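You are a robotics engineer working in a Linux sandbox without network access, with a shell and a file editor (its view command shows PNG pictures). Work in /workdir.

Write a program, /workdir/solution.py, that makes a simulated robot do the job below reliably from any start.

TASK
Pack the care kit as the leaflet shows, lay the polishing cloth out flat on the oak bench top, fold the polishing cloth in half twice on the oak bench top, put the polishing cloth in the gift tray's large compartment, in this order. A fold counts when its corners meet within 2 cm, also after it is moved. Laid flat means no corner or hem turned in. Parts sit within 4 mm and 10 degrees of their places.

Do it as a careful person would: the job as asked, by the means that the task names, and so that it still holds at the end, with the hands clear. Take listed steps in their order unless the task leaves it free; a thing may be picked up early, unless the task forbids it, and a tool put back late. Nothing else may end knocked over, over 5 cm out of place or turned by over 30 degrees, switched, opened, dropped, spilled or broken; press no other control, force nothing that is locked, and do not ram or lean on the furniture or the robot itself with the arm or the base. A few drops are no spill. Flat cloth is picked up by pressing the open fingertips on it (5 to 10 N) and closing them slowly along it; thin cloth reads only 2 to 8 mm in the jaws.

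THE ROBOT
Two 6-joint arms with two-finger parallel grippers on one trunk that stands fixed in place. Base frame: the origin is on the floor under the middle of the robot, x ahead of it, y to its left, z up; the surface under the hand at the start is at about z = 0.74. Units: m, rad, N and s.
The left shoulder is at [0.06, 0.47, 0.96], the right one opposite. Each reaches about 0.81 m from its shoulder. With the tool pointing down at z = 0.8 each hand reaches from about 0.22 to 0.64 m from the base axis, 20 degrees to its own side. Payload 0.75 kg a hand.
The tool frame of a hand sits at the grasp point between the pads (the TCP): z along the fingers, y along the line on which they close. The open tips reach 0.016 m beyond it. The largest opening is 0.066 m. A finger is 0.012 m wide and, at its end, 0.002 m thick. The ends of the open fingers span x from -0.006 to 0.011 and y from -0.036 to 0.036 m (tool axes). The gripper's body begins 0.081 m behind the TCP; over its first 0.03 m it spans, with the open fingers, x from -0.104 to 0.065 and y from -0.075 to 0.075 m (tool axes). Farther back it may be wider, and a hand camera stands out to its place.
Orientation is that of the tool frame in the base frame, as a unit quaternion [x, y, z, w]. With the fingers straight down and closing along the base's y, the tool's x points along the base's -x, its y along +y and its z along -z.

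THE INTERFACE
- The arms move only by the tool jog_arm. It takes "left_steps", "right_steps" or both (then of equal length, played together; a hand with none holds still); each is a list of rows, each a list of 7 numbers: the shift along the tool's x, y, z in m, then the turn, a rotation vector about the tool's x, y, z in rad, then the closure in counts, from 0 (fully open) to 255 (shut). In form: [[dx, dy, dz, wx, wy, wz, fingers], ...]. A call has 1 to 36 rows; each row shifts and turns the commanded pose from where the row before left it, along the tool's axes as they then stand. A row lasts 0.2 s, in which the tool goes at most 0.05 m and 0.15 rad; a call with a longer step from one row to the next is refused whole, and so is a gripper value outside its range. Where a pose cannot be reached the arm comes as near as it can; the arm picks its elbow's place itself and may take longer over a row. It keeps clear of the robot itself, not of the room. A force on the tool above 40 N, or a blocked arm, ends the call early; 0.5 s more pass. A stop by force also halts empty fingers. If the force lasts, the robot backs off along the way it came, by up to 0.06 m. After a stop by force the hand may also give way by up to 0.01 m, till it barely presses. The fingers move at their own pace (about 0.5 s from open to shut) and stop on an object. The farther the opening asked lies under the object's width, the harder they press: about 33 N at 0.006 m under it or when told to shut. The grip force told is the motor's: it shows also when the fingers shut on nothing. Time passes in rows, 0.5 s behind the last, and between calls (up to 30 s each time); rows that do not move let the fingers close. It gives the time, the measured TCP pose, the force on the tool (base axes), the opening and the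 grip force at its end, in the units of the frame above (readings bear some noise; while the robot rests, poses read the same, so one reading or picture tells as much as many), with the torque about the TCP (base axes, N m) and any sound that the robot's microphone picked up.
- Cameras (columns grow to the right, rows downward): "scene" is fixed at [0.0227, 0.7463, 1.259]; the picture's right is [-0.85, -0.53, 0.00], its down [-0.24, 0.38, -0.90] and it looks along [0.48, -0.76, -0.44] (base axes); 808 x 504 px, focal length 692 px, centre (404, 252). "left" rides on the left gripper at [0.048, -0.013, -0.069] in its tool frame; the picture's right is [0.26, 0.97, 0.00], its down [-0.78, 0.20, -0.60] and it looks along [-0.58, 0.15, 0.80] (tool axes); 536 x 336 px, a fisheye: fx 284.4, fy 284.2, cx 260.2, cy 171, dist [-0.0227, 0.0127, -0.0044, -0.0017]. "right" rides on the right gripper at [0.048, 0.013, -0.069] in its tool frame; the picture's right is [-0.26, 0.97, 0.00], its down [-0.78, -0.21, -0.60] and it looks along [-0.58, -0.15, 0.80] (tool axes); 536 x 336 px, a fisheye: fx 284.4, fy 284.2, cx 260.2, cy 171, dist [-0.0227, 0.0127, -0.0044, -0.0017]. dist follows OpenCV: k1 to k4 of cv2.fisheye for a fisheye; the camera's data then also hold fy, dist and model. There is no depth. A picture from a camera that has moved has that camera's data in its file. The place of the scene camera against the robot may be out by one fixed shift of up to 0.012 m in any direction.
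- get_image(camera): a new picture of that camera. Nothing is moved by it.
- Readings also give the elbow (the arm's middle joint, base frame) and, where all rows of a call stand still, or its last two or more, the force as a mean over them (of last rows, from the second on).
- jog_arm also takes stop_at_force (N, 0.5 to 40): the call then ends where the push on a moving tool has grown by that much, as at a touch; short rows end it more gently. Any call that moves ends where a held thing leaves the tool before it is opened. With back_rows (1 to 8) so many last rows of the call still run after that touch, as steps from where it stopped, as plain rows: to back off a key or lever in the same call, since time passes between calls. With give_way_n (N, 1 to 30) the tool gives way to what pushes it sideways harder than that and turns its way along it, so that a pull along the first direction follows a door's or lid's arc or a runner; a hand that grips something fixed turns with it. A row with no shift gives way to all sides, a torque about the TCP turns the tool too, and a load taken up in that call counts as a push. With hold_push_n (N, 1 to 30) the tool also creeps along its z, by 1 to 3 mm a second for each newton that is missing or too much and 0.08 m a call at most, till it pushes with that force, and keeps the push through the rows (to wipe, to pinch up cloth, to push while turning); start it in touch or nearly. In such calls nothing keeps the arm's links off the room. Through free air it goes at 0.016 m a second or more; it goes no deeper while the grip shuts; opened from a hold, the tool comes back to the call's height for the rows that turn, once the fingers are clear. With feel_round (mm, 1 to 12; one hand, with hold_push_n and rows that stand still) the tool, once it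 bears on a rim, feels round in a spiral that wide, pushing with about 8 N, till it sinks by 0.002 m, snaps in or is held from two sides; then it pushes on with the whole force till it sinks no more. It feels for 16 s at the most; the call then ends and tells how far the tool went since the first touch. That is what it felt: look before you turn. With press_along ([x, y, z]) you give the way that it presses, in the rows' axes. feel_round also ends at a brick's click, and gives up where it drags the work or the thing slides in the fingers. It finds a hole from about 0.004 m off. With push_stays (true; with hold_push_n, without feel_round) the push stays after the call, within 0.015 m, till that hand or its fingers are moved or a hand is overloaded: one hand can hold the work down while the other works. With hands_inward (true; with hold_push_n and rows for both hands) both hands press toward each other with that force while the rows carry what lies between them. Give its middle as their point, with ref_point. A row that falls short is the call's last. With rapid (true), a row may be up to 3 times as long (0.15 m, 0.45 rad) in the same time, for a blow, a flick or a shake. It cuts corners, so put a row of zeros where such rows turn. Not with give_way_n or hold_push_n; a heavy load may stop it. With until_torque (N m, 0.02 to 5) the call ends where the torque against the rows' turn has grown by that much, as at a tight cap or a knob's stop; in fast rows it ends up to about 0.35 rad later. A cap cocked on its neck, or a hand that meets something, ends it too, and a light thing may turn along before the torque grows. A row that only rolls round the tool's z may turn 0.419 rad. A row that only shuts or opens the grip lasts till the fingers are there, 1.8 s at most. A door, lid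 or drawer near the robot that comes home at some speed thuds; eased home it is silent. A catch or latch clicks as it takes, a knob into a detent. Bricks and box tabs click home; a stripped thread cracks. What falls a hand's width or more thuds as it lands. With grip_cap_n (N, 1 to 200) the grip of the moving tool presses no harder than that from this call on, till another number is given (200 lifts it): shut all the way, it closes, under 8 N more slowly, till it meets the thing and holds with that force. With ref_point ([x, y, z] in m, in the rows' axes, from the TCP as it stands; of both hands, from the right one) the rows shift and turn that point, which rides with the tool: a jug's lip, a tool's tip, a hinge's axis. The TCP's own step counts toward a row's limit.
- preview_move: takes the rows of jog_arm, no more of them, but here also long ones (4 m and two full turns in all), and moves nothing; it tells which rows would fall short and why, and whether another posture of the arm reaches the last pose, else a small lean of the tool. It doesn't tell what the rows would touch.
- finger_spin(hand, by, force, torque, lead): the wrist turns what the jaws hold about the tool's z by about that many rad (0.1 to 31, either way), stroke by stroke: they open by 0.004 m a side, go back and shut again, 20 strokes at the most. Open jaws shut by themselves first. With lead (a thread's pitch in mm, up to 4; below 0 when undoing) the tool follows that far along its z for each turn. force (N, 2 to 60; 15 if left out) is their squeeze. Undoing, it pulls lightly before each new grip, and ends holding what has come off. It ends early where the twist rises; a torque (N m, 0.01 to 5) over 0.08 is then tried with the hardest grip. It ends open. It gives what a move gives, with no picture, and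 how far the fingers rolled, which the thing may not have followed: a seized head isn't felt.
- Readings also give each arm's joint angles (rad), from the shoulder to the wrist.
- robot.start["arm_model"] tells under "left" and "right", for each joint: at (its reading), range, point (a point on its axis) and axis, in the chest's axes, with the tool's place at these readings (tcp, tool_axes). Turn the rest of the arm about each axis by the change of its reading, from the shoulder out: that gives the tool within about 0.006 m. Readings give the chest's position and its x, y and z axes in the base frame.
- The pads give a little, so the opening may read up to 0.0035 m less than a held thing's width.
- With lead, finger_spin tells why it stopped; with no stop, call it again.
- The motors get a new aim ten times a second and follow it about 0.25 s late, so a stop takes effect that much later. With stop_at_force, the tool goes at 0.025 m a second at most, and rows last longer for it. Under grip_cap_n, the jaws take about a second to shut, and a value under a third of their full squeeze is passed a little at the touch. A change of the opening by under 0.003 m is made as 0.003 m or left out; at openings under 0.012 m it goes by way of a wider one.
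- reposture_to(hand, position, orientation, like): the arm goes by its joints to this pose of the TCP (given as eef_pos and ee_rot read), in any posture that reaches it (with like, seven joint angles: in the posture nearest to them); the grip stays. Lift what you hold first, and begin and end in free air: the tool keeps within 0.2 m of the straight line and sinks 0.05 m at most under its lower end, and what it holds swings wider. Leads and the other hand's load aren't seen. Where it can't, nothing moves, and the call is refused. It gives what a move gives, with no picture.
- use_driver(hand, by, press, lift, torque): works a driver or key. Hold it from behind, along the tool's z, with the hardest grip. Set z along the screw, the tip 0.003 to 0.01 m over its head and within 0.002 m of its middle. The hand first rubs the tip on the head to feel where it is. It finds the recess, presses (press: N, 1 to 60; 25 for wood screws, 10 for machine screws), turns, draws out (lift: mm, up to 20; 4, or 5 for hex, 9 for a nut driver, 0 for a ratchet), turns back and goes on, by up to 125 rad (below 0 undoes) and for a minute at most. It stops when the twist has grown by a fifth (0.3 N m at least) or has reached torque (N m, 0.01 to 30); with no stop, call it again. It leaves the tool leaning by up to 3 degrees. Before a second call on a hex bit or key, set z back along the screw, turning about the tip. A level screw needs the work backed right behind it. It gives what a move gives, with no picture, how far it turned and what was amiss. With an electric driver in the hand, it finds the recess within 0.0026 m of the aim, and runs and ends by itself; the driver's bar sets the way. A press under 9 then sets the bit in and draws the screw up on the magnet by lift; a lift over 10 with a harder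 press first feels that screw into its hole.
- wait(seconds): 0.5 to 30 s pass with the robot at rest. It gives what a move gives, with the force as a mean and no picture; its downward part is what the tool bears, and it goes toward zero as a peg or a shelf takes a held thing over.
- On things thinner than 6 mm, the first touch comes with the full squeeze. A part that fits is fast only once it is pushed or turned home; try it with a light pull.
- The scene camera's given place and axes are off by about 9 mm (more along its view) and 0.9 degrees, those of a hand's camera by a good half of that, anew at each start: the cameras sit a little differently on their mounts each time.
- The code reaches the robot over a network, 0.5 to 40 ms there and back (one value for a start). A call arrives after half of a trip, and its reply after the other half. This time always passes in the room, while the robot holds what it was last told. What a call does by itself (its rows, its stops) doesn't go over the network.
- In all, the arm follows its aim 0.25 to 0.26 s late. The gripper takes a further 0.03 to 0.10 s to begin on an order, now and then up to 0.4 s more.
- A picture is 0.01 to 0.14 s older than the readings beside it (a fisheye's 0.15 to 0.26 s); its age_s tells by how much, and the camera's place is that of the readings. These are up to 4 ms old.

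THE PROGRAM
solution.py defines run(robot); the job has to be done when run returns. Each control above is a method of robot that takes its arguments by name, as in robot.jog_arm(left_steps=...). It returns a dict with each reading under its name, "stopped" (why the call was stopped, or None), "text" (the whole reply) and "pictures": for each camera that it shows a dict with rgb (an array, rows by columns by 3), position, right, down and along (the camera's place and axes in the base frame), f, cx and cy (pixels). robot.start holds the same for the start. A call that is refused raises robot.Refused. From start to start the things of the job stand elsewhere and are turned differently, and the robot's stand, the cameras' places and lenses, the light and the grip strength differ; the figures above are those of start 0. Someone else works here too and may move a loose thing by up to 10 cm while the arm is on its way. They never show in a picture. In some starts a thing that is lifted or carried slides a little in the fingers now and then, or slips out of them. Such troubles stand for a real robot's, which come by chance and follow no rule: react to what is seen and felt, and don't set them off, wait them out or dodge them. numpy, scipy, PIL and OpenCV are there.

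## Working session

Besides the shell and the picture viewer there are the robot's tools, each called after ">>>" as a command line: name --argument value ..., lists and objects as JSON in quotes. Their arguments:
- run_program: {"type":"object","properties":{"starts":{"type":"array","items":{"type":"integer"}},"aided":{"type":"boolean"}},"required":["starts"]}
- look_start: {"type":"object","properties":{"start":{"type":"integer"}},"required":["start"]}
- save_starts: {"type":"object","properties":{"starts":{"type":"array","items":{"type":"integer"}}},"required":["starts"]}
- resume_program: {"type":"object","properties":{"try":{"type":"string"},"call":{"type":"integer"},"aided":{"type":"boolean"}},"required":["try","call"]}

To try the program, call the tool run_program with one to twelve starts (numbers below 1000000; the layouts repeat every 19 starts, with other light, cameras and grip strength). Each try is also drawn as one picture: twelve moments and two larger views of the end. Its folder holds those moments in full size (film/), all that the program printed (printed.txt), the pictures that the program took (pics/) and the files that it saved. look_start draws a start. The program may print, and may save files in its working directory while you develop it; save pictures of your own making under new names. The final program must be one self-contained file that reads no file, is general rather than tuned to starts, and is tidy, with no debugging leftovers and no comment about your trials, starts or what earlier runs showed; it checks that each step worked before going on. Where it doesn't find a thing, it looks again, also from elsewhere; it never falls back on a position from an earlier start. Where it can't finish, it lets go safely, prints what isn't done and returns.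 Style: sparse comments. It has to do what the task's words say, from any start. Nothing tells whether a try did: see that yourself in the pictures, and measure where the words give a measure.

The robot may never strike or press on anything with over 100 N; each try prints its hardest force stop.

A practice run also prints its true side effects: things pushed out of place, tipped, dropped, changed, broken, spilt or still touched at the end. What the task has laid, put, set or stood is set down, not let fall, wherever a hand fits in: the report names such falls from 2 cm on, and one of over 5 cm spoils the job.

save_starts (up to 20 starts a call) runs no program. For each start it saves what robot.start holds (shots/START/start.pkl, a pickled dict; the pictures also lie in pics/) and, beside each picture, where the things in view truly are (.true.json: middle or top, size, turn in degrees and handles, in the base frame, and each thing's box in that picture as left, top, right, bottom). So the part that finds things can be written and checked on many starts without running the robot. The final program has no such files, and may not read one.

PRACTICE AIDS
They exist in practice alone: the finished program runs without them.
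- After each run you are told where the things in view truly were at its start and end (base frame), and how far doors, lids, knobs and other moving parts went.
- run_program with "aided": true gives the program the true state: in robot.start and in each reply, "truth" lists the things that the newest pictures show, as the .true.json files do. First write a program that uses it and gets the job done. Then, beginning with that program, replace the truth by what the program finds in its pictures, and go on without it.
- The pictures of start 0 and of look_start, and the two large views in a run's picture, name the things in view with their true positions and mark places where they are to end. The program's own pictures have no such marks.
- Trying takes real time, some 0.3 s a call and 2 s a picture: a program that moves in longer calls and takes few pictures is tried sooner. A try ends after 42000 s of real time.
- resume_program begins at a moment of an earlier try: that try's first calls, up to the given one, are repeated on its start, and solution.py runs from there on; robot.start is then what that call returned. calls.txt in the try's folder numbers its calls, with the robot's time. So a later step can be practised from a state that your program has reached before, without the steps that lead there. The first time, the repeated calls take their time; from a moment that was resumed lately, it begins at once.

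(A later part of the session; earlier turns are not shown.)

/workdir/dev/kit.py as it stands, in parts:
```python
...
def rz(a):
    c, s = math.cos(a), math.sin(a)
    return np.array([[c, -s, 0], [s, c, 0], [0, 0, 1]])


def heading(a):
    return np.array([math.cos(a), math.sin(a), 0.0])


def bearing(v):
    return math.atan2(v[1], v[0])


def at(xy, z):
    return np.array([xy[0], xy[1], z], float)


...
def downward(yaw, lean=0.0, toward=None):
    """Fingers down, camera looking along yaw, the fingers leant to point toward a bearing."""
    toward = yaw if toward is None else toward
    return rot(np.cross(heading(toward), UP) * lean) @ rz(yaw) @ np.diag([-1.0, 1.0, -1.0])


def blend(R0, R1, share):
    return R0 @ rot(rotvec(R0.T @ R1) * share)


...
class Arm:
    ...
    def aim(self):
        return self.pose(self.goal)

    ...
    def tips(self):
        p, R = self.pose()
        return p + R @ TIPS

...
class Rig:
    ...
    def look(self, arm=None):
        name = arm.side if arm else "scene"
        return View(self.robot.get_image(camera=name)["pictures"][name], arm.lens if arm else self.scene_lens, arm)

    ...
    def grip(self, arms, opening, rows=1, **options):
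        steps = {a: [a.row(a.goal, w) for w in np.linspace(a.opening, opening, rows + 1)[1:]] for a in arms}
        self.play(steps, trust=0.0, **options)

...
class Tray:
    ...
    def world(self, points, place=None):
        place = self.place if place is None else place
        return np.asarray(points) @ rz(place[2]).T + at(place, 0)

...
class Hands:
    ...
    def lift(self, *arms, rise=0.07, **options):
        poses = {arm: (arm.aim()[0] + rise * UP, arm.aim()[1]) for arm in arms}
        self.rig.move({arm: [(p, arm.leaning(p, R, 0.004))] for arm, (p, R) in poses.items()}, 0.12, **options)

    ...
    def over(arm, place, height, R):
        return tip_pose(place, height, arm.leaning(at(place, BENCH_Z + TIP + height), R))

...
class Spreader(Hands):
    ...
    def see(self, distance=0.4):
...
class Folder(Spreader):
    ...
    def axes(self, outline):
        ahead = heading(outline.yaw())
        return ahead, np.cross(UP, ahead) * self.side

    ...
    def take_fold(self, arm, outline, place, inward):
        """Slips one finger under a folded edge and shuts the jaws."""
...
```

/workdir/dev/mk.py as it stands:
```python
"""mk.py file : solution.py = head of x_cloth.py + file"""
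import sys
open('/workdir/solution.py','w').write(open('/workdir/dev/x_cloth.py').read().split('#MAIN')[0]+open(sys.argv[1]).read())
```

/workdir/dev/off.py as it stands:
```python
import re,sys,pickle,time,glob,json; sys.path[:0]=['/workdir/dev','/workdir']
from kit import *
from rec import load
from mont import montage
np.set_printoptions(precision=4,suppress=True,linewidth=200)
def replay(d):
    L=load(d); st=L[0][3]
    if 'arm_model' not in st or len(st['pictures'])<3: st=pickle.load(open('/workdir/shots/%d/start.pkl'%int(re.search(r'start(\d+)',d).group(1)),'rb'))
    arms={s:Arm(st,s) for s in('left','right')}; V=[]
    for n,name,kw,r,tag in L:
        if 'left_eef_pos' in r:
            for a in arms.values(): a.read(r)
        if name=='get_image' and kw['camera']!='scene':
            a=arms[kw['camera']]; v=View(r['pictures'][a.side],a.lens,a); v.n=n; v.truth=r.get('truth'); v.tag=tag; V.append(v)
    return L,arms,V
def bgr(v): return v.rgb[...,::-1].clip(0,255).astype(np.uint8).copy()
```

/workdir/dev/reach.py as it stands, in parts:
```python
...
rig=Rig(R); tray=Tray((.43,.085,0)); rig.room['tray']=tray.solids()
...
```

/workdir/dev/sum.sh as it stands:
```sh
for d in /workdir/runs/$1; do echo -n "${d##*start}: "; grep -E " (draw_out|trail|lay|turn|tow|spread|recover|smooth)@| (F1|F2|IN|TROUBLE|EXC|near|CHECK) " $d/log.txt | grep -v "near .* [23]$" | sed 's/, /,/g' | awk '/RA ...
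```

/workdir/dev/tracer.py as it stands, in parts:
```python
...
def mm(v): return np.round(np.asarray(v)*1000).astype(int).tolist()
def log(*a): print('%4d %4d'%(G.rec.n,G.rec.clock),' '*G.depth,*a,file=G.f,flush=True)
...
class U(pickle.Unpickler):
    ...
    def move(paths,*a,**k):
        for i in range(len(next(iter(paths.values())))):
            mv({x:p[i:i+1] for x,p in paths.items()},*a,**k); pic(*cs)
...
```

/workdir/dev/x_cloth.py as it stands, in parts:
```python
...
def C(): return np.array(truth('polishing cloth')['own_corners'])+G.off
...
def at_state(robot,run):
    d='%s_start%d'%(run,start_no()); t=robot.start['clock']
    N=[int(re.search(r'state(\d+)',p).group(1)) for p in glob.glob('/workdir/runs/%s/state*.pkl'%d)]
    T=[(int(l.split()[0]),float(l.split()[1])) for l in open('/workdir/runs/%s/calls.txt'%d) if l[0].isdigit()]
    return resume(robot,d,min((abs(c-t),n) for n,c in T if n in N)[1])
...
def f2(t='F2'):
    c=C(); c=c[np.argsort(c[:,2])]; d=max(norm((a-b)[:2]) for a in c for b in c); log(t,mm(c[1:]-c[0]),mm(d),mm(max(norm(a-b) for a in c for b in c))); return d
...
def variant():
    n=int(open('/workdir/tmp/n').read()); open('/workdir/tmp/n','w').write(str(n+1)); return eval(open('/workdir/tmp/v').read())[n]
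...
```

>>> run_program --starts '[0,1,3,5,7,10,11,12,13,15,16,18]' --aided true

```text
start 0: the program ran to its end; ended at 457 s after 229 calls; force stops 0; side effects: care basket was pushed out of place; picture: runs/117_start0/film.png
truly, at the start (base frame, m): silver dip jar middle [0.445, 0.251, 0.772], turned 136.0 degrees; gem wash bottle middle [0.594, 0.18, 0.755], turned -173.0 degrees; rouge stick middle [0.316, 0.266, 0.78], turned 77.0 degrees; polish stick middle [0.387, 0.24, 0.78], turned 2.0 degrees; buffing block middle [0.367, 0.295, 0.771], turned 167.0 degrees; polishing cloth middle [0.572, -0.428, 0.759], its own corners [[0.676, -0.353, 0.781], [0.496, -0.334, 0.745], [0.464, -0.491, 0.745], [0.646, -0.5, 0.747]], 40% lying open; oak bench top top [0.645, 0.085, 0.74], turned -90.0 degrees; gift tray's large compartment top [0.396, 0.085, 0.745], turned -90.0 degrees; care goods board middle [0.44, 0.265, 0.744], turned -90.0 degrees; gift tray middle [0.43, 0.085, 0.753], turned -90.0 degrees; care kit leaflet middle [0.77, 0.198, 0.873], turned -87.0 degrees
truly, at the end (base frame, m): silver dip jar middle [0.445, 0.251, 0.772], turned 136.0 degrees; gem wash bottle middle [0.594, 0.18, 0.755], turned -173.0 degrees; rouge stick middle [0.316, 0.266, 0.78], turned 77.0 degrees; polish stick middle [0.387, 0.24, 0.78], turned 2.0 degrees; buffing block middle [0.367, 0.295, 0.771], turned 167.0 degrees; polishing cloth middle [0.393, 0.087, 0.75], its own corners [[0.331, 0.015, 0.746], [0.332, 0.02, 0.753], [0.339, 0.009, 0.75], [0.337, 0.015, 0.747]], 27% lying open; oak bench top top [0.645, 0.085, 0.74], turned -90.0 degrees; gift tray's large compartment top [0.396, 0.085, 0.745], turned -90.0 degrees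; gift tray middle [0.43, 0.085, 0.753], turned -90.0 degrees; care goods board middle [0.44, 0.265, 0.744], turned -90.0 degrees; care kit leaflet middle [0.77, 0.198, 0.873], turned -87.0 degrees

start 1: the program ran to its end; ended at 611 s after 322 calls; force stops 1, the hardest at 53 N; side effects: care basket was pushed out of place; picture: runs/117_start1/film.png
truly, at the start (base frame, m): silver dip jar middle [0.44, 0.313, 0.769], turned 39.0 degrees; gem wash bottle middle [0.545, 0.292, 0.786], turned 25.0 degrees; rouge stick middle [0.502, 0.267, 0.78], turned -91.0 degrees; polish stick middle [0.381, 0.28, 0.78], turned 82.0 degrees; buffing block middle [0.295, 0.286, 0.771], turned -71.0 degrees; polishing cloth middle [0.577, -0.387, 0.759], its own corners [[0.698, -0.346, 0.781], [0.531, -0.275, 0.745], [0.455, -0.415, 0.745], [0.626, -0.478, 0.747]], 41% lying open; oak bench top top [0.645, 0.085, 0.74], turned -90.0 degrees; gift tray's large compartment top [0.396, 0.085, 0.745], turned -90.0 degrees; gift tray middle [0.43, 0.085, 0.753], turned -90.0 degrees; care goods board middle [0.435, 0.267, 0.744], turned -91.0 degrees; small basket middle [0.574, -0.384, 0.77], turned -119.0 degrees
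truly, at the end (base frame, m): silver dip jar middle [0.44, 0.313, 0.769], turned 39.0 degrees; gem wash bottle middle [0.545, 0.292, 0.786], turned 25.0 degrees; rouge stick middle [0.502, 0.266, 0.78], turned -91.0 degrees; polish stick middle [0.415, 0.255, 0.758], turned 54.0 degrees; buffing block middle [0.295, 0.286, 0.771], turned -71.0 degrees; polishing cloth middle [0.395, 0.102, 0.753], its own corners [[0.33, 0.03, 0.746], [0.337, 0.039, 0.755], [0.345, 0.028, 0.751], [0.326, 0.039, 0.749]], 25% lying open; oak bench top top [0.645, 0.085, 0.74], turned -90.0 degrees; gift tray's large compartment top [0.397, 0.083, 0.745], turned -90.0 degrees; gift tray middle [0.432, 0.083, 0.753], turned -90.0 degrees; care goods board middle [0.435, 0.267, 0.744], turned -91.0 degrees

start 3: the program ran to its end; ended at 483 s after 242 calls; force stops 0; side effects: care basket was pushed out of place; picture: runs/117_start3/film.png
truly, at the start (base frame, m): silver dip jar middle [0.446, 0.293, 0.772], turned 47.0 degrees; gem wash bottle middle [0.625, 0.213, 0.778], turned 59.0 degrees; rouge stick middle [0.556, 0.27, 0.78], turned -42.0 degrees; polish stick middle [0.342, 0.206, 0.77], turned -174.0 degrees; buffing block middle [0.355, 0.333, 0.751], turned 110.0 degrees; polishing cloth middle [0.482, -0.459, 0.759], its own corners [[0.591, -0.393, 0.781], [0.413, -0.36, 0.745], [0.369, -0.514, 0.745], [0.55, -0.537, 0.747]], 40% lying open; oak bench top top [0.645, 0.085, 0.74], turned -90.0 degrees; gift tray's large compartment top [0.396, 0.085, 0.745], turned -90.0 degrees; gift tray middle [0.43, 0.085, 0.753], turned -90.0 degrees; small basket middle [0.479, -0.457, 0.77], turned -106.0 degrees; teal t-shirt middle [0.627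, 0.63, 0.766], its own corners (two of the hem, then the upper outer ends) [[0.604, 0.685, 0.746], [0.651, 0.66, 0.742], [0.593, 0.621, 0.741], [0.773, 0.632, 0.747]], the middle of its top edge [0.665, 0.591, 0.742], 20% lying open
truly, at the end (base frame, m): silver dip jar middle [0.446, 0.293, 0.772], turned 47.0 degrees; gem wash bottle middle [0.625, 0.213, 0.778], turned 59.0 degrees; rouge stick middle [0.556, 0.27, 0.78], turned -42.0 degrees; polish stick middle [0.342, 0.206, 0.77], turned -172.0 degrees; buffing block middle [0.355, 0.333, 0.751], turned 110.0 degrees; polishing cloth middle [0.387, 0.086, 0.752], its own corners [[0.318, 0.033, 0.746], [0.317, 0.024, 0.746], [0.321, 0.044, 0.751], [0.324, 0.033, 0.749]], 25% lying open; oak bench top top [0.645, 0.085, 0.74], turned -90.0 degrees; gift tray's large compartment top [0.396, 0.085, 0.745], turned -90.0 degrees; gift tray middle [0.43, 0.085, 0.753], turned -90.0 degrees; care goods board middle [0.44, 0.265, 0.744], turned -90.0 degrees; care kit leaflet middle [0.779, 0.037, 0.873], turned -91.0 degrees; teal t-shirt middle [0.627, 0.63, 0.766], its own corners (two of the hem, then the upper outer ends) [[0.604, 0.685, 0.746], [0.651, 0.66, 0.742], [0.593, 0.621, 0.741], [0.773, 0.632, 0.747]], the middle of its top edge [0.665, 0.591, 0.742], 20% lying open

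start 5: the program ran to its end; ended at 496 s after 246 calls; force stops 0; side effects: care basket was pushed out of place; picture: runs/117_start5/film.png
truly, at the start (base frame, m): silver dip jar middle [0.326, 0.266, 0.772], turned 96.0 degrees; gem wash bottle middle [0.583, 0.298, 0.786], turned 19.0 degrees; rouge stick middle [0.394, 0.249, 0.78], turned 176.0 degrees; polish stick middle [0.406, 0.348, 0.75], turned 2.0 degrees; buffing block middle [0.524, 0.285, 0.771], turned 37.0 degrees; polishing cloth middle [0.583, -0.443, 0.759], its own corners [[0.709, -0.42, 0.781], [0.555, -0.325, 0.745], [0.458, -0.453, 0.745], [0.619, -0.54, 0.747]], 41% lying open; oak bench top top [0.645, 0.085, 0.74], turned -90.0 degrees; gift tray's large compartment top [0.396, 0.085, 0.745], turned -90.0 degrees; care goods board middle [0.453, 0.269, 0.744], turned -88.0 degrees; gift tray middle [0.43, 0.085, 0.753], turned -90.0 degrees; care kit leaflet middle [0.785, 0.101, 0.873], turned -94.0 degrees
truly, at the end (base frame, m): silver dip jar middle [0.326, 0.266, 0.772], turned 96.0 degrees; gem wash bottle middle [0.583, 0.298, 0.786], turned 19.0 degrees; rouge stick middle [0.394, 0.249, 0.78], turned 176.0 degrees; polish stick middle [0.406, 0.348, 0.75], turned 2.0 degrees; buffing block middle [0.524, 0.285, 0.771], turned 37.0 degrees; polishing cloth middle [0.386, 0.075, 0.751], its own corners [[0.315, 0.018, 0.746], [0.317, 0.016, 0.753], [0.321, 0.005, 0.746], [0.318, 0.02, 0.748]], 27% lying open; oak bench top top [0.645, 0.085, 0.74], turned -90.0 degrees; gift tray's large compartment top [0.396, 0.085, 0.745], turned -90.0 degrees; gift tray middle [0.43, 0.085, 0.753], turned -90.0 degrees; care goods board middle [0.453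, 0.269, 0.744], turned -88.0 degrees; teal t-shirt middle [0.627, 0.63, 0.766], its own corners (two of the hem, then the upper outer ends) [[0.604, 0.685, 0.746], [0.651, 0.66, 0.742], [0.593, 0.621, 0.741], [0.773, 0.632, 0.747]], the middle of its top edge [0.665, 0.591, 0.742], 20% lying open

start 7: the program ran to its end; ended at 511 s after 260 calls; force stops 0; side effects: care basket was pushed out of place; picture: runs/117_start7/film.png
truly, at the start (base frame, m): silver dip jar middle [0.443, 0.265, 0.772], turned -90.0 degrees; gem wash bottle middle [0.558, 0.294, 0.786], turned 25.0 degrees; rouge stick middle [0.544, 0.214, 0.772], turned -174.0 degrees; polish stick middle [0.38, 0.206, 0.77], turned 6.0 degrees; buffing block middle [0.326, 0.265, 0.771], turned -90.0 degrees; polishing cloth middle [0.691, -0.315, 0.759], its own corners [[0.796, -0.241, 0.781], [0.616, -0.22, 0.745], [0.582, -0.377, 0.745], [0.764, -0.387, 0.747]], 40% lying open; oak bench top top [0.645, 0.085, 0.74], turned -90.0 degrees; gift tray's large compartment top [0.396, 0.085, 0.745], turned -90.0 degrees; teal t-shirt middle [0.627, 0.63, 0.766], its own corners (two of the hem, then the upper outer ends) [[0.604, 0.685, 0.746], [0.651, 0.66, 0.742], [0.593, 0.621, 0.741], [0.773, 0.632, 0.747]], the middle of its top edge [0.665, 0.591, 0.742], 20% lying open; gift tray middle [0.43, 0.085, 0.753], turned -90.0 degrees
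truly, at the end (base frame, m): silver dip jar middle [0.443, 0.265, 0.772], turned -90.0 degrees; gem wash bottle middle [0.558, 0.294, 0.786], turned 25.0 degrees; rouge stick middle [0.544, 0.214, 0.772], turned -174.0 degrees; polish stick middle [0.381, 0.206, 0.77], turned 5.0 degrees; buffing block middle [0.326, 0.265, 0.771], turned -90.0 degrees; polishing cloth middle [0.392, 0.087, 0.75], its own corners [[0.333, 0.012, 0.746], [0.324, 0.025, 0.754], [0.333, 0.015, 0.748], [0.34, 0.013, 0.748]], 27% lying open; oak bench top top [0.645, 0.085, 0.74], turned -90.0 degrees; gift tray's large compartment top [0.396, 0.085, 0.745], turned -90.0 degrees; gift tray middle [0.43, 0.085, 0.753], turned -90.0 degrees; care goods board middle [0.44, 0.265, 0.744], turned -90.0 degrees; care kit leaflet middle [0.776, 0.091, 0.873], turned -93.0 degrees

start 10: the program ran to its end; ended at 506 s after 261 calls; force stops 0; side effects: care basket was pushed out of place; picture: runs/117_start10/film.png
truly, at the start (base frame, m): silver dip jar middle [0.447, 0.243, 0.772], turned -78.0 degrees; gem wash bottle middle [0.627, 0.261, 0.756], turned 88.0 degrees; rouge stick middle [0.301, 0.342, 0.75], turned 0.0 degrees; polish stick middle [0.315, 0.206, 0.77], turned 113.0 degrees; buffing block middle [0.326, 0.265, 0.771], turned -90.0 degrees; polishing cloth middle [0.592, -0.406, 0.759], its own corners [[0.633, -0.285, 0.781], [0.475, -0.374, 0.745], [0.54, -0.52, 0.745], [0.694, -0.422, 0.747]], 40% lying open; oak bench top top [0.645, 0.085, 0.74], turned -90.0 degrees; gift tray's large compartment top [0.396, 0.085, 0.745], turned -90.0 degrees; care goods board middle [0.44, 0.265, 0.744], turned -90.0 degrees; gift tray middle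 [0.43, 0.085, 0.753], turned -90.0 degrees
truly, at the end (base frame, m): silver dip jar middle [0.447, 0.243, 0.772], turned -78.0 degrees; gem wash bottle middle [0.627, 0.261, 0.756], turned 88.0 degrees; rouge stick middle [0.301, 0.342, 0.75], turned 0.0 degrees; polish stick middle [0.315, 0.206, 0.77], turned 113.0 degrees; buffing block middle [0.326, 0.265, 0.771], turned -90.0 degrees; polishing cloth middle [0.393, 0.089, 0.75], its own corners [[0.336, 0.017, 0.746], [0.325, 0.029, 0.757], [0.339, 0.013, 0.754], [0.342, 0.013, 0.747]], 27% lying open; oak bench top top [0.645, 0.085, 0.74], turned -90.0 degrees; gift tray's large compartment top [0.396, 0.085, 0.745], turned -90.0 degrees; gift tray middle [0.43, 0.085, 0.753], turned -90.0 degrees; care goods board middle [0.44, 0.265, 0.744], turned -90.0 degrees; care kit leaflet middle [0.75, 0.059, 0.873], turned -93.0 degrees

start 11: the program ran to its end; ended at 477 s after 240 calls; force stops 0; side effects: care basket was pushed out of place; picture: runs/117_start11/film.png
truly, at the start (base frame, m): silver dip jar middle [0.448, 0.317, 0.768], turned -91.0 degrees; gem wash bottle middle [0.508, 0.237, 0.786], turned 137.0 degrees; rouge stick middle [0.498, 0.298, 0.78], turned -154.0 degrees; polish stick middle [0.386, 0.204, 0.771], turned -105.0 degrees; buffing block middle [0.285, 0.256, 0.768], turned -104.0 degrees; polishing cloth middle [0.662, -0.487, 0.759], its own corners [[0.778, -0.434, 0.781], [0.604, -0.381, 0.745], [0.543, -0.529, 0.745], [0.72, -0.572, 0.747]], 41% lying open; oak bench top top [0.645, 0.085, 0.74], turned -90.0 degrees; gift tray's large compartment top [0.395, 0.085, 0.745], turned -90.0 degrees; care goods board middle [0.448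, 0.265, 0.744], turned -88.0 degrees; gift tray middle [0.43, 0.085, 0.753], turned -90.0 degrees
truly, at the end (base frame, m): silver dip jar middle [0.448, 0.317, 0.768], turned -91.0 degrees; gem wash bottle middle [0.508, 0.237, 0.786], turned 137.0 degrees; rouge stick middle [0.498, 0.298, 0.78], turned -154.0 degrees; polish stick middle [0.386, 0.204, 0.771], turned -103.0 degrees; buffing block middle [0.285, 0.256, 0.768], turned -104.0 degrees; polishing cloth middle [0.39, 0.087, 0.75], its own corners [[0.326, 0.015, 0.746], [0.323, 0.024, 0.752], [0.33, 0.017, 0.75], [0.332, 0.013, 0.748]], 26% lying open; oak bench top top [0.645, 0.085, 0.74], turned -90.0 degrees; gift tray's large compartment top [0.396, 0.085, 0.745], turned -90.0 degrees; gift tray middle [0.43, 0.085, 0.753], turned -90.0 degrees; care goods board middle [0.448, 0.265, 0.744], turned -88.0 degrees; teal t-shirt middle [0.627, 0.631, 0.766], its own corners (two of the hem, then the upper outer ends) [[0.604, 0.686, 0.746], [0.65, 0.66, 0.742], [0.593, 0.621, 0.741], [0.773, 0.632, 0.747]], the middle of its top edge [0.665, 0.591, 0.742], 20% lying open

start 12: the program ran to its end; ended at 492 s after 246 calls; force stops 0; side effects: care basket was pushed out of place; picture: runs/117_start12/film.png
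truly, at the start (base frame, m): silver dip jar middle [0.455, 0.251, 0.772], turned -118.0 degrees; gem wash bottle middle [0.636, 0.231, 0.755], turned -93.0 degrees; rouge stick middle [0.391, 0.206, 0.769], turned 108.0 degrees; polish stick middle [0.277, 0.283, 0.772], turned 47.0 degrees; buffing block middle [0.34, 0.315, 0.768], turned -17.0 degrees; polishing cloth middle [0.513, -0.402, 0.759], its own corners [[0.621, -0.333, 0.781], [0.442, -0.305, 0.745], [0.402, -0.459, 0.745], [0.583, -0.478, 0.747]], 41% lying open; oak bench top top [0.645, 0.085, 0.74], turned -90.0 degrees; gift tray's large compartment top [0.396, 0.085, 0.745], turned -90.0 degrees; care goods board middle [0.44, 0.265, 0.744], turned -90.0 degrees; gift tray middle [0.43, 0.085, 0.753], turned -90.0 degrees; small basket middle [0.51, -0.4, 0.77], turned -105.0 degrees
truly, at the end (base frame, m): silver dip jar middle [0.455, 0.251, 0.772], turned -118.0 degrees; gem wash bottle middle [0.636, 0.231, 0.755], turned -93.0 degrees; rouge stick middle [0.391, 0.206, 0.769], turned 108.0 degrees; polish stick middle [0.277, 0.283, 0.772], turned 47.0 degrees; buffing block middle [0.34, 0.316, 0.768], turned -17.0 degrees; polishing cloth middle [0.391, 0.088, 0.75], its own corners [[0.331, 0.014, 0.746], [0.329, 0.022, 0.755], [0.339, 0.012, 0.75], [0.339, 0.01, 0.749]], 27% lying open; oak bench top top [0.645, 0.085, 0.74], turned -90.0 degrees; gift tray's large compartment top [0.396, 0.085, 0.745], turned -90.0 degrees; gift tray middle [0.43, 0.085, 0.753], turned -90.0 degrees; care goods board middle [0.44, 0.265, 0.744], turned -90.0 degrees; care kit leaflet middle [0.792, 0.108, 0.873], turned -100.0 degrees

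start 13: the program ran to its end; ended at 504 s after 251 calls; force stops 0; side effects: care basket was pushed out of place; picture: runs/117_start13/film.png
truly, at the start (base frame, m): silver dip jar middle [0.489, 0.235, 0.772], turned 81.0 degrees; gem wash bottle middle [0.398, 0.267, 0.786], turned -148.0 degrees; rouge stick middle [0.336, 0.341, 0.75], turned 180.0 degrees; polish stick middle [0.285, 0.35, 0.75], turned 6.0 degrees; buffing block middle [0.326, 0.265, 0.771], turned -90.0 degrees; polishing cloth middle [0.705, -0.418, 0.759], its own corners [[0.786, -0.319, 0.781], [0.607, -0.347, 0.745], [0.616, -0.507, 0.745], [0.795, -0.469, 0.747]], 40% lying open; oak bench top top [0.645, 0.085, 0.74], turned -90.0 degrees; gift tray's large compartment top [0.396, 0.085, 0.745], turned -90.0 degrees; gift tray middle [0.43, 0.085, 0.753], turned -90.0 degrees; care goods board middle [0.44, 0.265, 0.744], turned -90.0 degrees
truly, at the end (base frame, m): silver dip jar middle [0.489, 0.235, 0.772], turned 81.0 degrees; gem wash bottle middle [0.398, 0.267, 0.786], turned -148.0 degrees; rouge stick middle [0.336, 0.341, 0.75], turned 180.0 degrees; polish stick middle [0.285, 0.35, 0.75], turned 6.0 degrees; buffing block middle [0.326, 0.265, 0.771], turned -90.0 degrees; polishing cloth middle [0.392, 0.093, 0.75], its own corners [[0.321, 0.031, 0.746], [0.326, 0.03, 0.754], [0.323, 0.027, 0.752], [0.325, 0.032, 0.749]], 25% lying open; oak bench top top [0.645, 0.085, 0.74], turned -90.0 degrees; gift tray's large compartment top [0.396, 0.085, 0.745], turned -90.0 degrees; gift tray middle [0.43, 0.085, 0.753], turned -90.0 degrees; care goods board middle [0.44, 0.265, 0.744], turned -90.0 degrees; care kit leaflet middle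 [0.751, 0.112, 0.873], turned -101.0 degrees; teal t-shirt middle [0.627, 0.63, 0.766], its own corners (two of the hem, then the upper outer ends) [[0.604, 0.685, 0.746], [0.651, 0.66, 0.742], [0.593, 0.621, 0.741], [0.773, 0.632, 0.747]], the middle of its top edge [0.665, 0.591, 0.742], 20% lying open

start 15: the program ran to its end; ended at 458 s after 236 calls; force stops 0; side effects: care basket was pushed out of place; picture: runs/117_start15/film.png
truly, at the start (base frame, m): silver dip jar middle [0.51, 0.313, 0.769], turned 91.0 degrees; gem wash bottle middle [0.389, 0.298, 0.786], turned 175.0 degrees; rouge stick middle [0.514, 0.249, 0.78], turned 118.0 degrees; polish stick middle [0.433, 0.285, 0.78], turned -125.0 degrees; buffing block middle [0.267, 0.323, 0.751], turned -74.0 degrees; polishing cloth middle [0.49, -0.396, 0.759], its own corners [[0.601, -0.333, 0.781], [0.424, -0.295, 0.745], [0.375, -0.447, 0.745], [0.555, -0.476, 0.747]], 40% lying open; oak bench top top [0.645, 0.085, 0.74], turned -90.0 degrees; gift tray's large compartment top [0.396, 0.085, 0.745], turned -90.0 degrees; care goods board middle [0.443, 0.276, 0.744], turned -99.0 degrees; gift tray middle [0.43, 0.085, 0.753], turned -90.0 degrees; small basket middle [0.487, -0.394, 0.77], turned -108.0 degrees; care kit leaflet middle [0.792, 0.153, 0.873], turned -107.0 degrees
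truly, at the end (base frame, m): silver dip jar middle [0.51, 0.313, 0.769], turned 91.0 degrees; gem wash bottle middle [0.389, 0.298, 0.786], turned 175.0 degrees; rouge stick middle [0.514, 0.249, 0.78], turned 118.0 degrees; polish stick middle [0.433, 0.285, 0.78], turned -125.0 degrees; buffing block middle [0.267, 0.323, 0.751], turned -74.0 degrees; polishing cloth middle [0.393, 0.088, 0.75], its own corners [[0.32, 0.023, 0.746], [0.327, 0.026, 0.752], [0.332, 0.019, 0.748], [0.328, 0.02, 0.747]], 27% lying open; oak bench top top [0.645, 0.085, 0.74], turned -90.0 degrees; gift tray's large compartment top [0.395, 0.085, 0.745], turned -90.0 degrees; gift tray middle [0.43, 0.085, 0.753], turned -90.0 degrees; care goods board middle [0.443, 0.276, 0.744], turned -99.0 degrees; care kit leaflet middle [0.792, 0.153, 0.873], turned -107.0 degrees

start 16: the program ran to its end; ended at 593 s after 290 calls; force stops 0; side effects: care basket was pushed out of place; picture: runs/117_start16/film.png
truly, at the start (base frame, m): silver dip jar middle [0.446, 0.282, 0.772], turned -124.0 degrees; gem wash bottle middle [0.578, 0.291, 0.786], turned -110.0 degrees; rouge stick middle [0.343, 0.338, 0.75], turned 179.0 degrees; polish stick middle [0.526, 0.342, 0.75], turned 180.0 degrees; buffing block middle [0.306, 0.265, 0.771], turned 180.0 degrees; polishing cloth middle [0.532, -0.412, 0.759], its own corners [[0.575, -0.292, 0.781], [0.416, -0.378, 0.745], [0.477, -0.525, 0.745], [0.633, -0.431, 0.747]], 40% lying open; oak bench top top [0.645, 0.085, 0.74], turned -90.0 degrees; gift tray's large compartment top [0.396, 0.085, 0.745], turned -90.0 degrees; gift tray middle [0.43, 0.085, 0.753], turned -90.0 degrees; care goods board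 middle [0.444, 0.26, 0.744], turned -90.0 degrees; small basket middle [0.528, -0.413, 0.77], turned -67.0 degrees; care kit leaflet middle [0.76, -0.011, 0.873], turned -91.0 degrees
truly, at the end (base frame, m): silver dip jar middle [0.446, 0.282, 0.772], turned -124.0 degrees; gem wash bottle middle [0.578, 0.291, 0.786], turned -110.0 degrees; rouge stick middle [0.343, 0.338, 0.75], turned 179.0 degrees; polish stick middle [0.526, 0.342, 0.75], turned 180.0 degrees; buffing block middle [0.306, 0.265, 0.771], turned 180.0 degrees; polishing cloth middle [0.393, 0.092, 0.75], its own corners [[0.332, 0.016, 0.746], [0.332, 0.022, 0.757], [0.339, 0.017, 0.748], [0.341, 0.021, 0.748]], 27% lying open; oak bench top top [0.645, 0.085, 0.74], turned -90.0 degrees; gift tray's large compartment top [0.396, 0.085, 0.745], turned -90.0 degrees; gift tray middle [0.43, 0.085, 0.753], turned -90.0 degrees; care goods board middle [0.444, 0.26, 0.744], turned -90.0 degrees; care kit leaflet middle [0.76, -0.011, 0.873], turned -91.0 degrees

start 18: the program ran to its end; ended at 488 s after 247 calls; force stops 0; side effects: care basket was pushed out of place; picture: runs/117_start18/film.png
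truly, at the start (base frame, m): silver dip jar middle [0.404, 0.25, 0.772], turned -83.0 degrees; gem wash bottle middle [0.462, 0.25, 0.786], turned 39.0 degrees; rouge stick middle [0.344, 0.35, 0.75], turned -1.0 degrees; polish stick middle [0.411, 0.314, 0.772], turned 106.0 degrees; buffing block middle [0.3, 0.213, 0.764], turned 91.0 degrees; polishing cloth middle [0.632, -0.434, 0.759], its own corners [[0.709, -0.332, 0.781], [0.531, -0.367, 0.745], [0.547, -0.526, 0.745], [0.723, -0.481, 0.747]], 41% lying open; oak bench top top [0.645, 0.085, 0.74], turned -90.0 degrees; gift tray's large compartment top [0.396, 0.085, 0.745], turned -90.0 degrees; care goods board middle [0.44, 0.265, 0.744], turned -90.0 degrees; gift tray middle [0.43, 0.085, 0.753], turned -90.0 degrees
truly, at the end (base frame, m): silver dip jar middle [0.404, 0.25, 0.772], turned -83.0 degrees; gem wash bottle middle [0.462, 0.25, 0.786], turned 39.0 degrees; rouge stick middle [0.344, 0.35, 0.75], turned -1.0 degrees; polish stick middle [0.411, 0.314, 0.772], turned 106.0 degrees; buffing block middle [0.3, 0.213, 0.764], turned 91.0 degrees; polishing cloth middle [0.388, 0.101, 0.753], its own corners [[0.322, 0.032, 0.746], [0.34, 0.054, 0.751], [0.331, 0.031, 0.747], [0.316, 0.041, 0.752]], 25% lying open; oak bench top top [0.645, 0.085, 0.74], turned -90.0 degrees; gift tray's large compartment top [0.396, 0.085, 0.745], turned -90.0 degrees; gift tray middle [0.43, 0.085, 0.753], turned -90.0 degrees; care goods board middle [0.44, 0.265, 0.744], turned -90.0 degrees
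```

```bash
cd /workdir/dev; sh sum.sh '117_*' | cut -c1-640
```

```text
0: draw_out33 u36 w00 lay00 w99 FLAT.99(120,t235) {147  F1 [[1,-1,-5],[-6,3,-1]]} u51 {190  F2 [[0,5,2],[12,8,11],[8,8,15]] 14 19} u26 {219  IN [[6,0,2],[8,-5,3],[1,5,8]] 12 13} {229  IN [[6,0,1],[8,-6,4],[1,5,7]] 13 13} 
1: draw_out37 u38 w99 lay99 smooth99 w00 FLAT.00(138,t275) {163  F1 [[3,9,-3],[-4,5,-3]]} u50 {206  F2 [[13,9,3],[-12,-3,3],[2,9,10]] 28 28} u28 {235  IN [[-4,8,3],[14,-3,5],[7,8,9]] 21 21} recover25 recover25 recover25 {282  near left tray 0} {283  near left tray 0} recover25 recover25 {322  IN [[-4,9,3],[15,-2,5],[7,9,9]] 22 22} 
10: draw_out36 u35 w00 lay00 w00 smooth99 w00 FLAT.00(150,t287) {179  F1 [[-5,-3,-9],[-7,0,-2]]} u51 {222  F2 [[4,4,1],[-1,4,15],[-4,2,23]] 8 23} u25 {251  IN [[5,-3,1],[3,-2,13],[-10,14,14]] 23 26} {261  IN [[6,-4,1],[3,-4,8],[-11,12,11]] 23 25} 
11: draw_out35 u38 w97 lay97 smooth00 w00 FLAT.00(133,t265) {158  F1 [[-4,-3,-4],[-9,3,-8]]} u51 {201  F2 [[3,5,2],[3,9,3],[0,3,8]] 9 10} u26 {230  IN [[6,-2,3],[6,2,5],[-1,10,6]] 14 14} {240  IN [[6,-2,2],[4,2,4],[-3,9,6]] 14 15} 
12: draw_out35 u36 u37 w00 lay00 w99 FLAT.99(139,t280) {164  F1 [[-4,-4,-11],[-9,4,-4]]} u51 {207  F2 [[5,5,2],[4,11,13],[2,7,16]] 12 18} u26 {236  IN [[7,-3,3],[8,-1,6],[-3,9,9]] 16 17} {246  IN [[8,-4,3],[8,-2,4],[-2,8,9]] 16 17} 
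13: draw_out37 u39 w93 lay93 smooth93 w99 w99 FLAT.99(142,t287) {169  F1 [[3,0,-5],[-3,5,-1]]} u50 {212  F2 [[-3,4,2],[9,2,3],[7,4,7]] 12 12} u26 {241  IN [[3,1,3],[1,-5,6],[6,0,8]] 7 10} {251  IN [[4,1,3],[2,-4,6],[5,-1,8]] 5 9} 
15: draw_out37 u38 w00 lay00 w99 FLAT.99(129,t251) {154  F1 [[-6,-6,-4],[-13,3,-6]]} u51 {197  F2 [[8,10,0],[5,8,0],[6,7,8]] 13 13} u26 {226  IN [[9,-4,0],[12,-4,2],[8,3,7]] 13 13} {236  IN [[8,-3,1],[12,-4,2],[7,3,6]] 13 13} 
16: draw_out34 u34 w97 lay97 smooth00 smooth99 smooth95 smooth95 w99 w98 w99 FLAT.99(183,t379) {208  F1 [[4,-9,-11],[-15,1,-13]]} u51 {251  F2 [[-3,10,2],[-3,9,6],[3,6,17]] 10 18} u27 {280  IN [[9,5,2],[6,5,4],[1,9,17]] 10 19} {290  IN [[7,1,2],[9,5,2],[0,6,11]] 10 13} 
18: draw_out37 u41 w98 lay98 smooth98 smooth00 w00 FLAT.00(140,t277) {167  F1 [[3,10,-7],[5,16,-7]]} u52 {212  F2 [[8,8,0],[-9,25,6],[-10,-5,7]] 30 30} u27 {241  IN [[9,-1,1],[18,22,5],[-6,9,6]] 28 29} recover25 
3: draw_out38 u39 w99 lay99 smooth00 w00 FLAT.00(133,t265) {160  F1 [[1,-4,-7],[-7,2,-7]]} u51 {203  F2 [[-1,5,5],[-4,6,12],[4,4,16]] 8 17} u25 {232  IN [[0,-6,0],[6,0,4],[4,9,8]] 16 17} {242  IN [[-1,-9,0],[6,0,3],[3,11,5]] 20 21} 
5: draw_out41 u41 w98 lay98 smooth00 w00 FLAT.00(137,t273) {164  F1 [[0,3,-5],[0,5,-2]]} u52 {207  F2 [[14,8,2],[-1,2,2],[15,9,6]] 17 18} u27 {236  IN [[6,-13,0],[3,2,2],[3,-1,7]] 15 15} {246  IN [[6,-13,0],[3,2,2],[2,-2,7]] 15 15} 
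7: draw_out35 u40 u40 w99 lay99 smooth00 w99 FLAT.99(151,t305) {178  F1 [[1,-4,-7],[-6,3,-8]]} u51 {221  F2 [[0,6,2],[0,2,3],[-2,1,11]] 6 11} u26 {250  IN [[0,2,2],[7,1,2],[-9,14,10]] 21 22} {260  IN [[0,3,2],[7,1,2],[-9,13,8]] 20 21} 
```

```bash
cd /workdir/dev; cat u2.py; timeout 550 python3 u2.py 117 116 | cut -c1-200
```

```text
"""per-corner offsets (L2,L3,L4 - L1) in F2's frame through turn, take_fold, stow, pat (changes)"""
import re,glob,sys,numpy as np
def C(l): return np.array(eval(re.search(r'\[\[\S*\]\]',l).group(0)),float)
f=lambda v:str(np.round(v).astype(int).tolist()).replace(' ','').replace('],[',' ').strip('[]').ljust(20)
X=[]
for run in sys.argv[1:]:
  for d in sorted(glob.glob('/workdir/runs/%s_*'%run)):
    L=open(d+'/log.txt').read().split('\n'); g=lambda p:[l for l in L if p in l and 'RAISED' not in l and '[[' in l]
    if not g('stow@') or not g('take_end@'): continue
    i=L.index(g('take_end@')[-1]); s=C([l for l in L[:i] if 'take_fold@' in l][-1]); o=np.argsort(s[:,0]); r=[]
    L4,L3=sorted(o[:2],key=lambda i:s[i,2]); L1=[i for i in o[2:] if (i-L4)%2][0]; L2=[i for i in o[2:] if i!=L1][0]
    for l,M in ((g('second_fold@')[-1],0),(g('turn@')[-1],1),(g('take_fold@')[-1],1),(g('stow@')[-1],1),(g('see@')[-1],1)):
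        c=C(l); e=(c-c[L1])[[L2,L3,L4],:2]; r.append(np.c_[-e[:,0]*0-e[:,1],e[:,0]] if M else e)
    X.append(r); print(d.split('/')[-1].replace('start','').ljust(7),f(r[0]),*map(f,np.diff(r,axis=0)),f(r[-1]),g('take_fold@')[-1].split()[4][-3:])
X=np.array(X); D=np.diff(X,axis=1)
for n,o in(('mean',np.mean),('sd',np.std)): print(n.ljust(7),f(o(X[:,0],0)),*map(f,o(D,0)),f(o(X[:,-1],0)))
117_0   0,5 12,8 8,8         -1,0 -3,1 -5,-2      0,0 0,0 -3,0         1,1 -4,-1 -5,-5      0,0 1,0 0,0          0,6 6,8 -5,1         8.6
117_1   -12,-3 13,9 2,9      2,-3 -3,3 -3,-1      0,0 -4,2 -5,2        2,2 -3,0 -2,-3       -1,0 -1,1 -1,0       -9,-4 2,15 -9,7      7.6
117_10  4,4 -1,4 -4,2        -1,1 1,0 0,-2        0,0 0,1 -2,-1        0,0 2,-2 -8,-9       1,1 2,0 2,-1         4,6 4,3 -12,-11      8.9
117_11  3,5 3,9 0,3          -1,-1 -2,-2 -1,-2    -1,1 -1,1 -5,1       1,1 -2,-2 -4,-3      0,0 0,-2 1,-2        2,6 -2,4 -9,-3       8.7
117_12  5,5 4,11 2,7         -1,1 -2,1 -3,0       0,0 0,0 -1,0         -1,1 -1,-4 -7,-10    1,1 1,0 1,1          4,8 2,8 -8,-2        8.3
117_13  -3,4 9,2 7,4         -1,-1 -2,-3 -1,-3    -1,0 -1,0 -7,2       4,0 -1,2 1,3         0,1 -1,1 1,-1        -1,4 4,2 1,5         7.4
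117_15  5,8 8,10 6,7         -2,0 5,6 0,3         0,1 -4,0 -6,-2       1,0 -5,-4 -3,0       -1,-1 0,0 0,-1       3,8 4,12 -3,7        6.3
117_16  -3,10 -3,9 3,6       -3,-1 -4,-3 -3,-1    0,0 -1,0 -4,0        1,0 3,0 -5,-4        0,0 4,1 3,-1         -5,9 -1,7 -6,0       8.6
117_18  -10,-5 8,8 -9,25     2,-3 -2,2 -7,-4      0,0 -3,1 -4,0        -1,2 -2,-2 -2,-3     0,0 0,0 0,0          -9,-6 1,9 -22,18     6.9
117_3   -1,5 -4,6 4,4        -1,0 2,-2 -1,-3      0,0 -2,0 0,1         2,1 -5,0 3,-2        0,0 -2,-1 3,-1       0,6 -11,3 9,-1       4.7
117_5   -1,2 14,8 15,9       -1,1 -2,-2 -3,-2     0,0 0,0 -5,-1        0,0 1,0 -6,-3        0,0 0,0 1,-1         -2,3 13,6 2,2        2.2
117_7   0,6 0,2 -2,1         -2,0 -1,0 -1,-2      0,1 0,1 -3,2         1,0 -1,-3 -8,-10     0,0 -1,0 1,0         -1,7 -3,0 -13,-9     8.4
116_11  5,-8 3,-4 3,8        1,1 0,0 -4,0         1,0 -3,-1 -4,4       8,1 5,-1 -6,0        -1,0 1,-1 0,0        14,-6 6,-7 -11,12    7.6
116_13  -16,3 18,33 -3,3     -1,-4 -8,1 -4,-5     0,1 0,0 -1,0         -2,-1 -13,3 -7,0     1,0 0,0 2,0          -18,-1 -3,37 -13,-2  8.6
116_14  1,4 1,3 -1,2         -2,0 -2,0 -2,-2      1,0 1,0 -2,1         0,2 -1,3 -6,1        0,0 0,0 0,-1         0,6 -1,6 -11,1       8.4
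116_17  0,5 2,5 1,2          -2,-1 -1,-2 -2,-2    1,0 -2,0 -3,1        0,2 -5,-5 -5,-4      0,0 -1,-4 2,-3       -1,6 -7,-6 -7,-6     8.5
116_2   3,7 0,8 -2,4         -1,0 0,-2 0,-2       0,0 -1,0 -3,0        1,2 0,-1 -5,-5       0,-1 1,-1 1,-1       3,8 0,4 -9,-4        8.2
116_3   -9,4 9,13 -13,-5     -1,-3 0,3 -1,-5      0,1 0,1 0,0          2,0 9,8 -4,-4        -1,1 -1,0 -1,0       -9,3 17,25 -19,-14   8.8
116_4   5,8 10,10 7,10       -1,1 -2,3 -2,0       -1,0 -3,-2 -4,-1     1,0 -5,1 -5,1        -1,0 1,0 2,0         3,9 1,12 -2,10       8.0
116_6   -1,6 -1,2 -2,-1      -1,0 0,0 0,-2        0,-1 0,0 -3,1        2,1 -4,-1 -6,-3      1,1 0,1 0,0          1,7 -5,2 -11,-5      9.0
116_8   1,6 -2,2 -3,-2       -1,0 -1,-1 0,-1      0,0 0,1 -6,4         1,0 0,1 5,1          0,0 -1,0 0,-1        1,6 -4,3 -4,1        4.3
116_9   5,6 3,15 -4,16       -2,0 -3,-1 -3,-4     1,0 1,-2 -1,-2       -2,1 -3,-9 -11,-13   0,0 0,0 4,-4         2,7 -2,3 -15,-7      7.6
mean    -1,4 5,8 1,6         -1,-1 -1,0 -2,-2     0,0 -1,0 -3,1        1,1 -2,-1 -4,-3      0,0 0,0 1,-1         -1,4 1,7 -8,0       
sd      6,4 6,7 6,6          1,1 2,2 2,2          1,0 1,1 2,2          2,1 4,3 4,4          1,1 1,1 1,1          6,4 6,9 7,8         
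```

```bash
cd /workdir/dev; cat ev.py | head -30; python3 ev.py 4 0.75 117 10,7,13 'take_fold@:0:-1' ' IN :-1,-2,-3:0'
```

```text
"""ev.py cols scale RUN starts(a,b) 'pattern:offs[:which]' ... : pictures relative to the last picture before a log line"""
from off import *
import re
ims=[];lab=[]
for k in sys.argv[4].split(','):
    d='/workdir/runs/%s_start%s'%(sys.argv[3],k); P=[(n,r['pictures']) for n,name,kw,r,tag in load(d) if name=='get_image']
    for spec in sys.argv[5:]:
        pat,offs,*w=spec.split(':'); N=[int(l.split()[0]) for l in open(d+'/log.txt') if re.search(pat,l)]
        if not N: continue
        i=max(i for i,(n,_) in enumerate(P) if n<=N[int(w[0]) if w else -1])
        for o in map(int,offs.split(',')):
            n,ps=P[min(i+o,len(P)-1)]
            for c,p in ps.items():
                im=p['rgb'][...,::-1]; im=cv2.resize(im[60:250,430:733],(536,336)) if c=='scene' else im
                ims.append((255*(im/255)**.75).astype(np.uint8)); lab.append('%s:%d'%(k,n))
montage(ims,'/workdir/tmp/m.png',int(sys.argv[1]),float(sys.argv[2]),lab)
```

View /workdir/tmp/m.png

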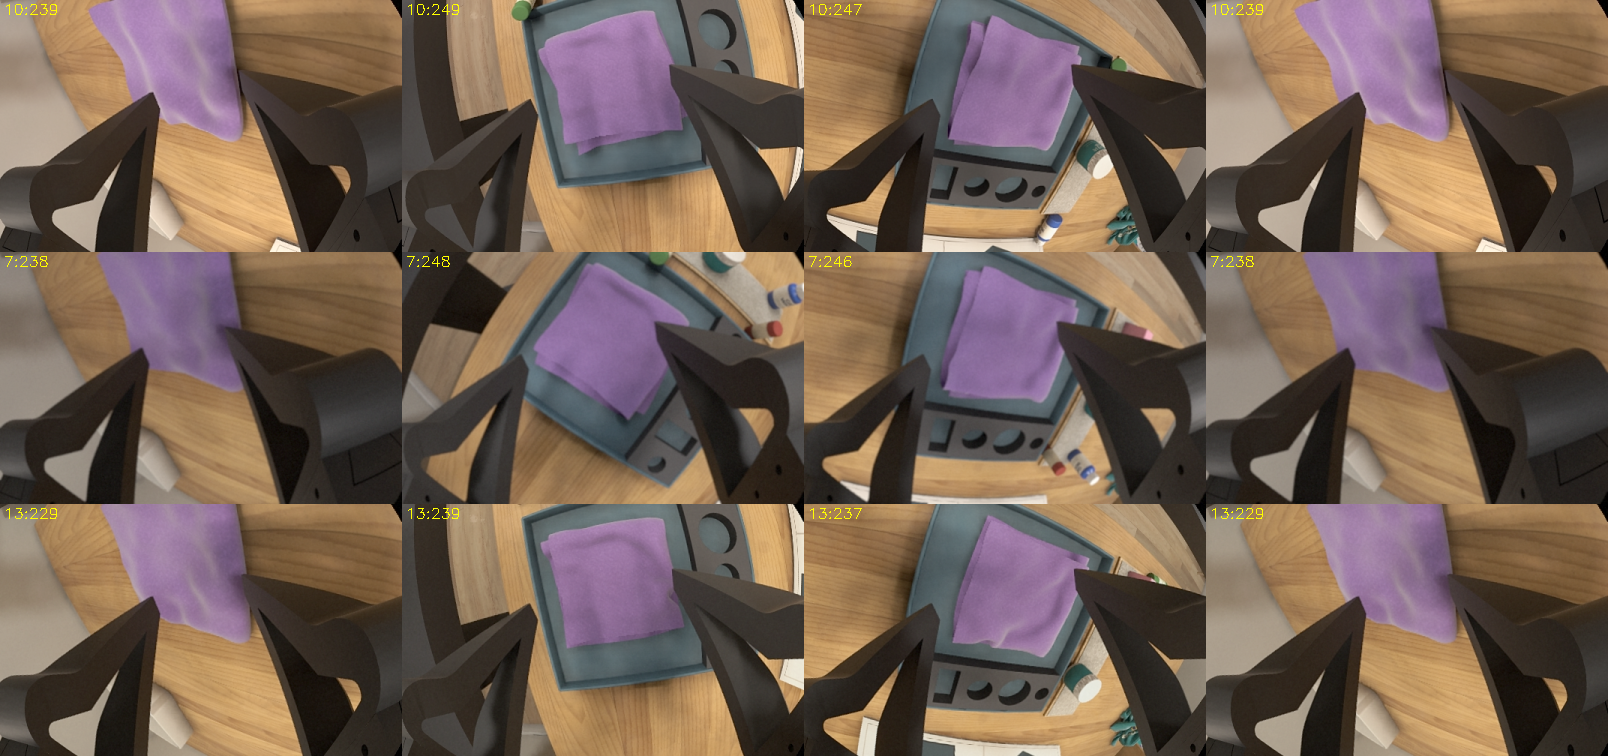

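```bash
cd /workdir/dev; grep -E "see@|turn@|take_fold@|stow@" ../runs/117_start10/log.txt | tail -7 | cut -c1-60;  grep -E "see@|turn@|take_fold@|stow@" ../runs/117_start7/log.txt | tail -7 | cut -c1-60; grep -n "def resume" -A12 tracer.py; cat > x_s.py <<'EOF'

def rel(t,f):
    f.rig.look(f.main); c=C(); log('REL',t,mm(c[[3,2,1]]-c[0]),mm(f.main.tips()-[0,0,.74]),'w%.1f'%(f.main.width*1000),'hinge-L1 %d'%(1000*(f.main.tips()-c[0])[1]))
@guarded
def run(robot):
    f=at_state(robot,'117'); V=variant(); log('V',V); o=f.see(.25); s=f; arm=f.main; ahead,out=f.axes(o); rel('start',f)
    f.take_fold(arm,o,lambda:o.centre-.07*out+V.get('at',-.005)*ahead,out); rel('grip',f)
    middle,inward=at(s.tray.world([-0.04,0,0]),0),-rz(s.tray.yaw)@s.out
    start,first,last=at(arm.tips(),0),arm.aim()[1],downward(s.tray.yaw+0.1*s.side,V.get('lean',0),bearing(out))
    middle=middle+(start-o.centre)@ahead*heading(s.tray.yaw); s.last_seen=middle
    marks=[(start+0.02*inward,0.04,0.2)]+[(middle+far*inward,h,t) for far,h,t in V.get('path',((-0.14,0.065,0.6),(-0.06,0.065,1),(0.028,0.05,1),(.055,.016,1)))]
    for k,(p,h,t) in enumerate(marks):
        s.rig.move({arm:[s.over(arm,p,h,blend(first,last,t))]},.1,trust=1); rel('m%d'%k,f)
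    s.rig.grip([arm],V.get('open',.03),3); rel('open',f); s.lift(arm,rise=.09); rel('lift',f); f2('IN')
EOF
python3 mk.py x_s.py; echo 0 > ../tmp/n; echo "[{},{}]" > ../tmp/v
```

```text
 222  433   see@215  share 0.24 c[369, -146] short 108  w17.
 231  452     turn@226   w17.8/66.0 [[326,-329,1],[326,-325,
 237  460     see@231  share 0.24 c[387, -257] short 106  w1
 242  469    take_fold@237 right  w17.8/8.9 [[326,-332,1],[3
 245  476   stow@222   w17.8/30.0 [[342,11,6],[332,25,20],[3
 251  487   see@245  share 0.26 c[400, 89] short 104  w17.8/
 261  505   see@255  share 0.27 c[401, 88] short 103  w17.8/
 221  441   see@214  share 0.25 c[372, -147] short 105  w17.
 230  458     turn@225   w17.7/65.7 [[318,-322,1],[317,-319,
 236  466     see@230  share 0.25 c[385, -252] short 103  w1
 241  475    take_fold@236 right  w17.7/8.4 [[317,-324,1],[3
 244  482   stow@221   w17.7/29.8 [[336,11,6],[327,25,16],[3
 250  491   see@244  share 0.26 c[398, 87] short 104  w17.7/
 260  511   see@254  share 0.27 c[397, 87] short 103  w17.7/
84:def resume(robot,d,n,call=None):
85-    begin(robot); c=restore(d,n); rig=c['f'].rig
86-    if call:
87-        G.rec.n=call
88-        for a in rig.arms: a.read(robot.start); a.rest(); a.opening=0 if a.width<.02 else a.width
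89-    return c
90-def pic(*cs):
91-    for c in cs or ['scene']: G.rec.get_image(camera=c)
92-    log('pic',*[mm(a.tips()-[0,0,.74]) for a in G.ctx['f'].rig.arms],cloth())
93-def stepwise(rig,*cs):
94-    mv=rig.move
95-    def move(paths,*a,**k):
96-        for i in range(len(next(iter(paths.values())))):
```

>>> resume_program --try "117_start10" --call 237 --aided true

```text
start 10: the program ran to its end; ended at 461 s after 0 calls; force stops 0; side effects: care basket was pushed out of place; picture: runs/118_start10/film.png
truly, at the start (base frame, m): silver dip jar middle [0.447, 0.243, 0.772], turned -78.0 degrees; gem wash bottle middle [0.627, 0.261, 0.756], turned 88.0 degrees; rouge stick middle [0.301, 0.342, 0.75], turned 0.0 degrees; polish stick middle [0.315, 0.206, 0.77], turned 113.0 degrees; buffing block middle [0.326, 0.265, 0.771], turned -90.0 degrees; polishing cloth middle [0.592, -0.406, 0.759], its own corners [[0.633, -0.285, 0.781], [0.475, -0.374, 0.745], [0.54, -0.52, 0.745], [0.694, -0.422, 0.747]], 40% lying open; oak bench top top [0.645, 0.085, 0.74], turned -90.0 degrees; gift tray's large compartment top [0.396, 0.085, 0.745], turned -90.0 degrees; care goods board middle [0.44, 0.265, 0.744], turned -90.0 degrees; gift tray middle [0.43, 0.085, 0.753], turned -90.0 degrees
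truly, at the end (base frame, m): silver dip jar middle [0.447, 0.243, 0.772], turned -78.0 degrees; gem wash bottle middle [0.627, 0.261, 0.756], turned 88.0 degrees; rouge stick middle [0.301, 0.342, 0.75], turned 0.0 degrees; polish stick middle [0.315, 0.206, 0.77], turned 113.0 degrees; buffing block middle [0.326, 0.265, 0.771], turned -90.0 degrees; polishing cloth middle [0.385, -0.259, 0.745], its own corners [[0.32, -0.325, 0.741], [0.32, -0.321, 0.763], [0.324, -0.325, 0.755], [0.325, -0.328, 0.742]], 25% lying open; oak bench top top [0.645, 0.085, 0.74], turned -90.0 degrees; gift tray's large compartment top [0.396, 0.085, 0.745], turned -90.0 degrees; gift tray middle [0.43, 0.085, 0.753], turned -90.0 degrees; care goods board middle [0.44, 0.265, 0.744], turned -90.0 degrees
```

```bash
cd /workdir/dev; grep -h -E "REL| V | IN |EXC" ../runs/118_*/log.txt | cut -c1-150
```

```text
 231    0  V {}
 231    0  EXC AttributeError("'dict' object has no attribute 'see'") [('run', 64)]
```

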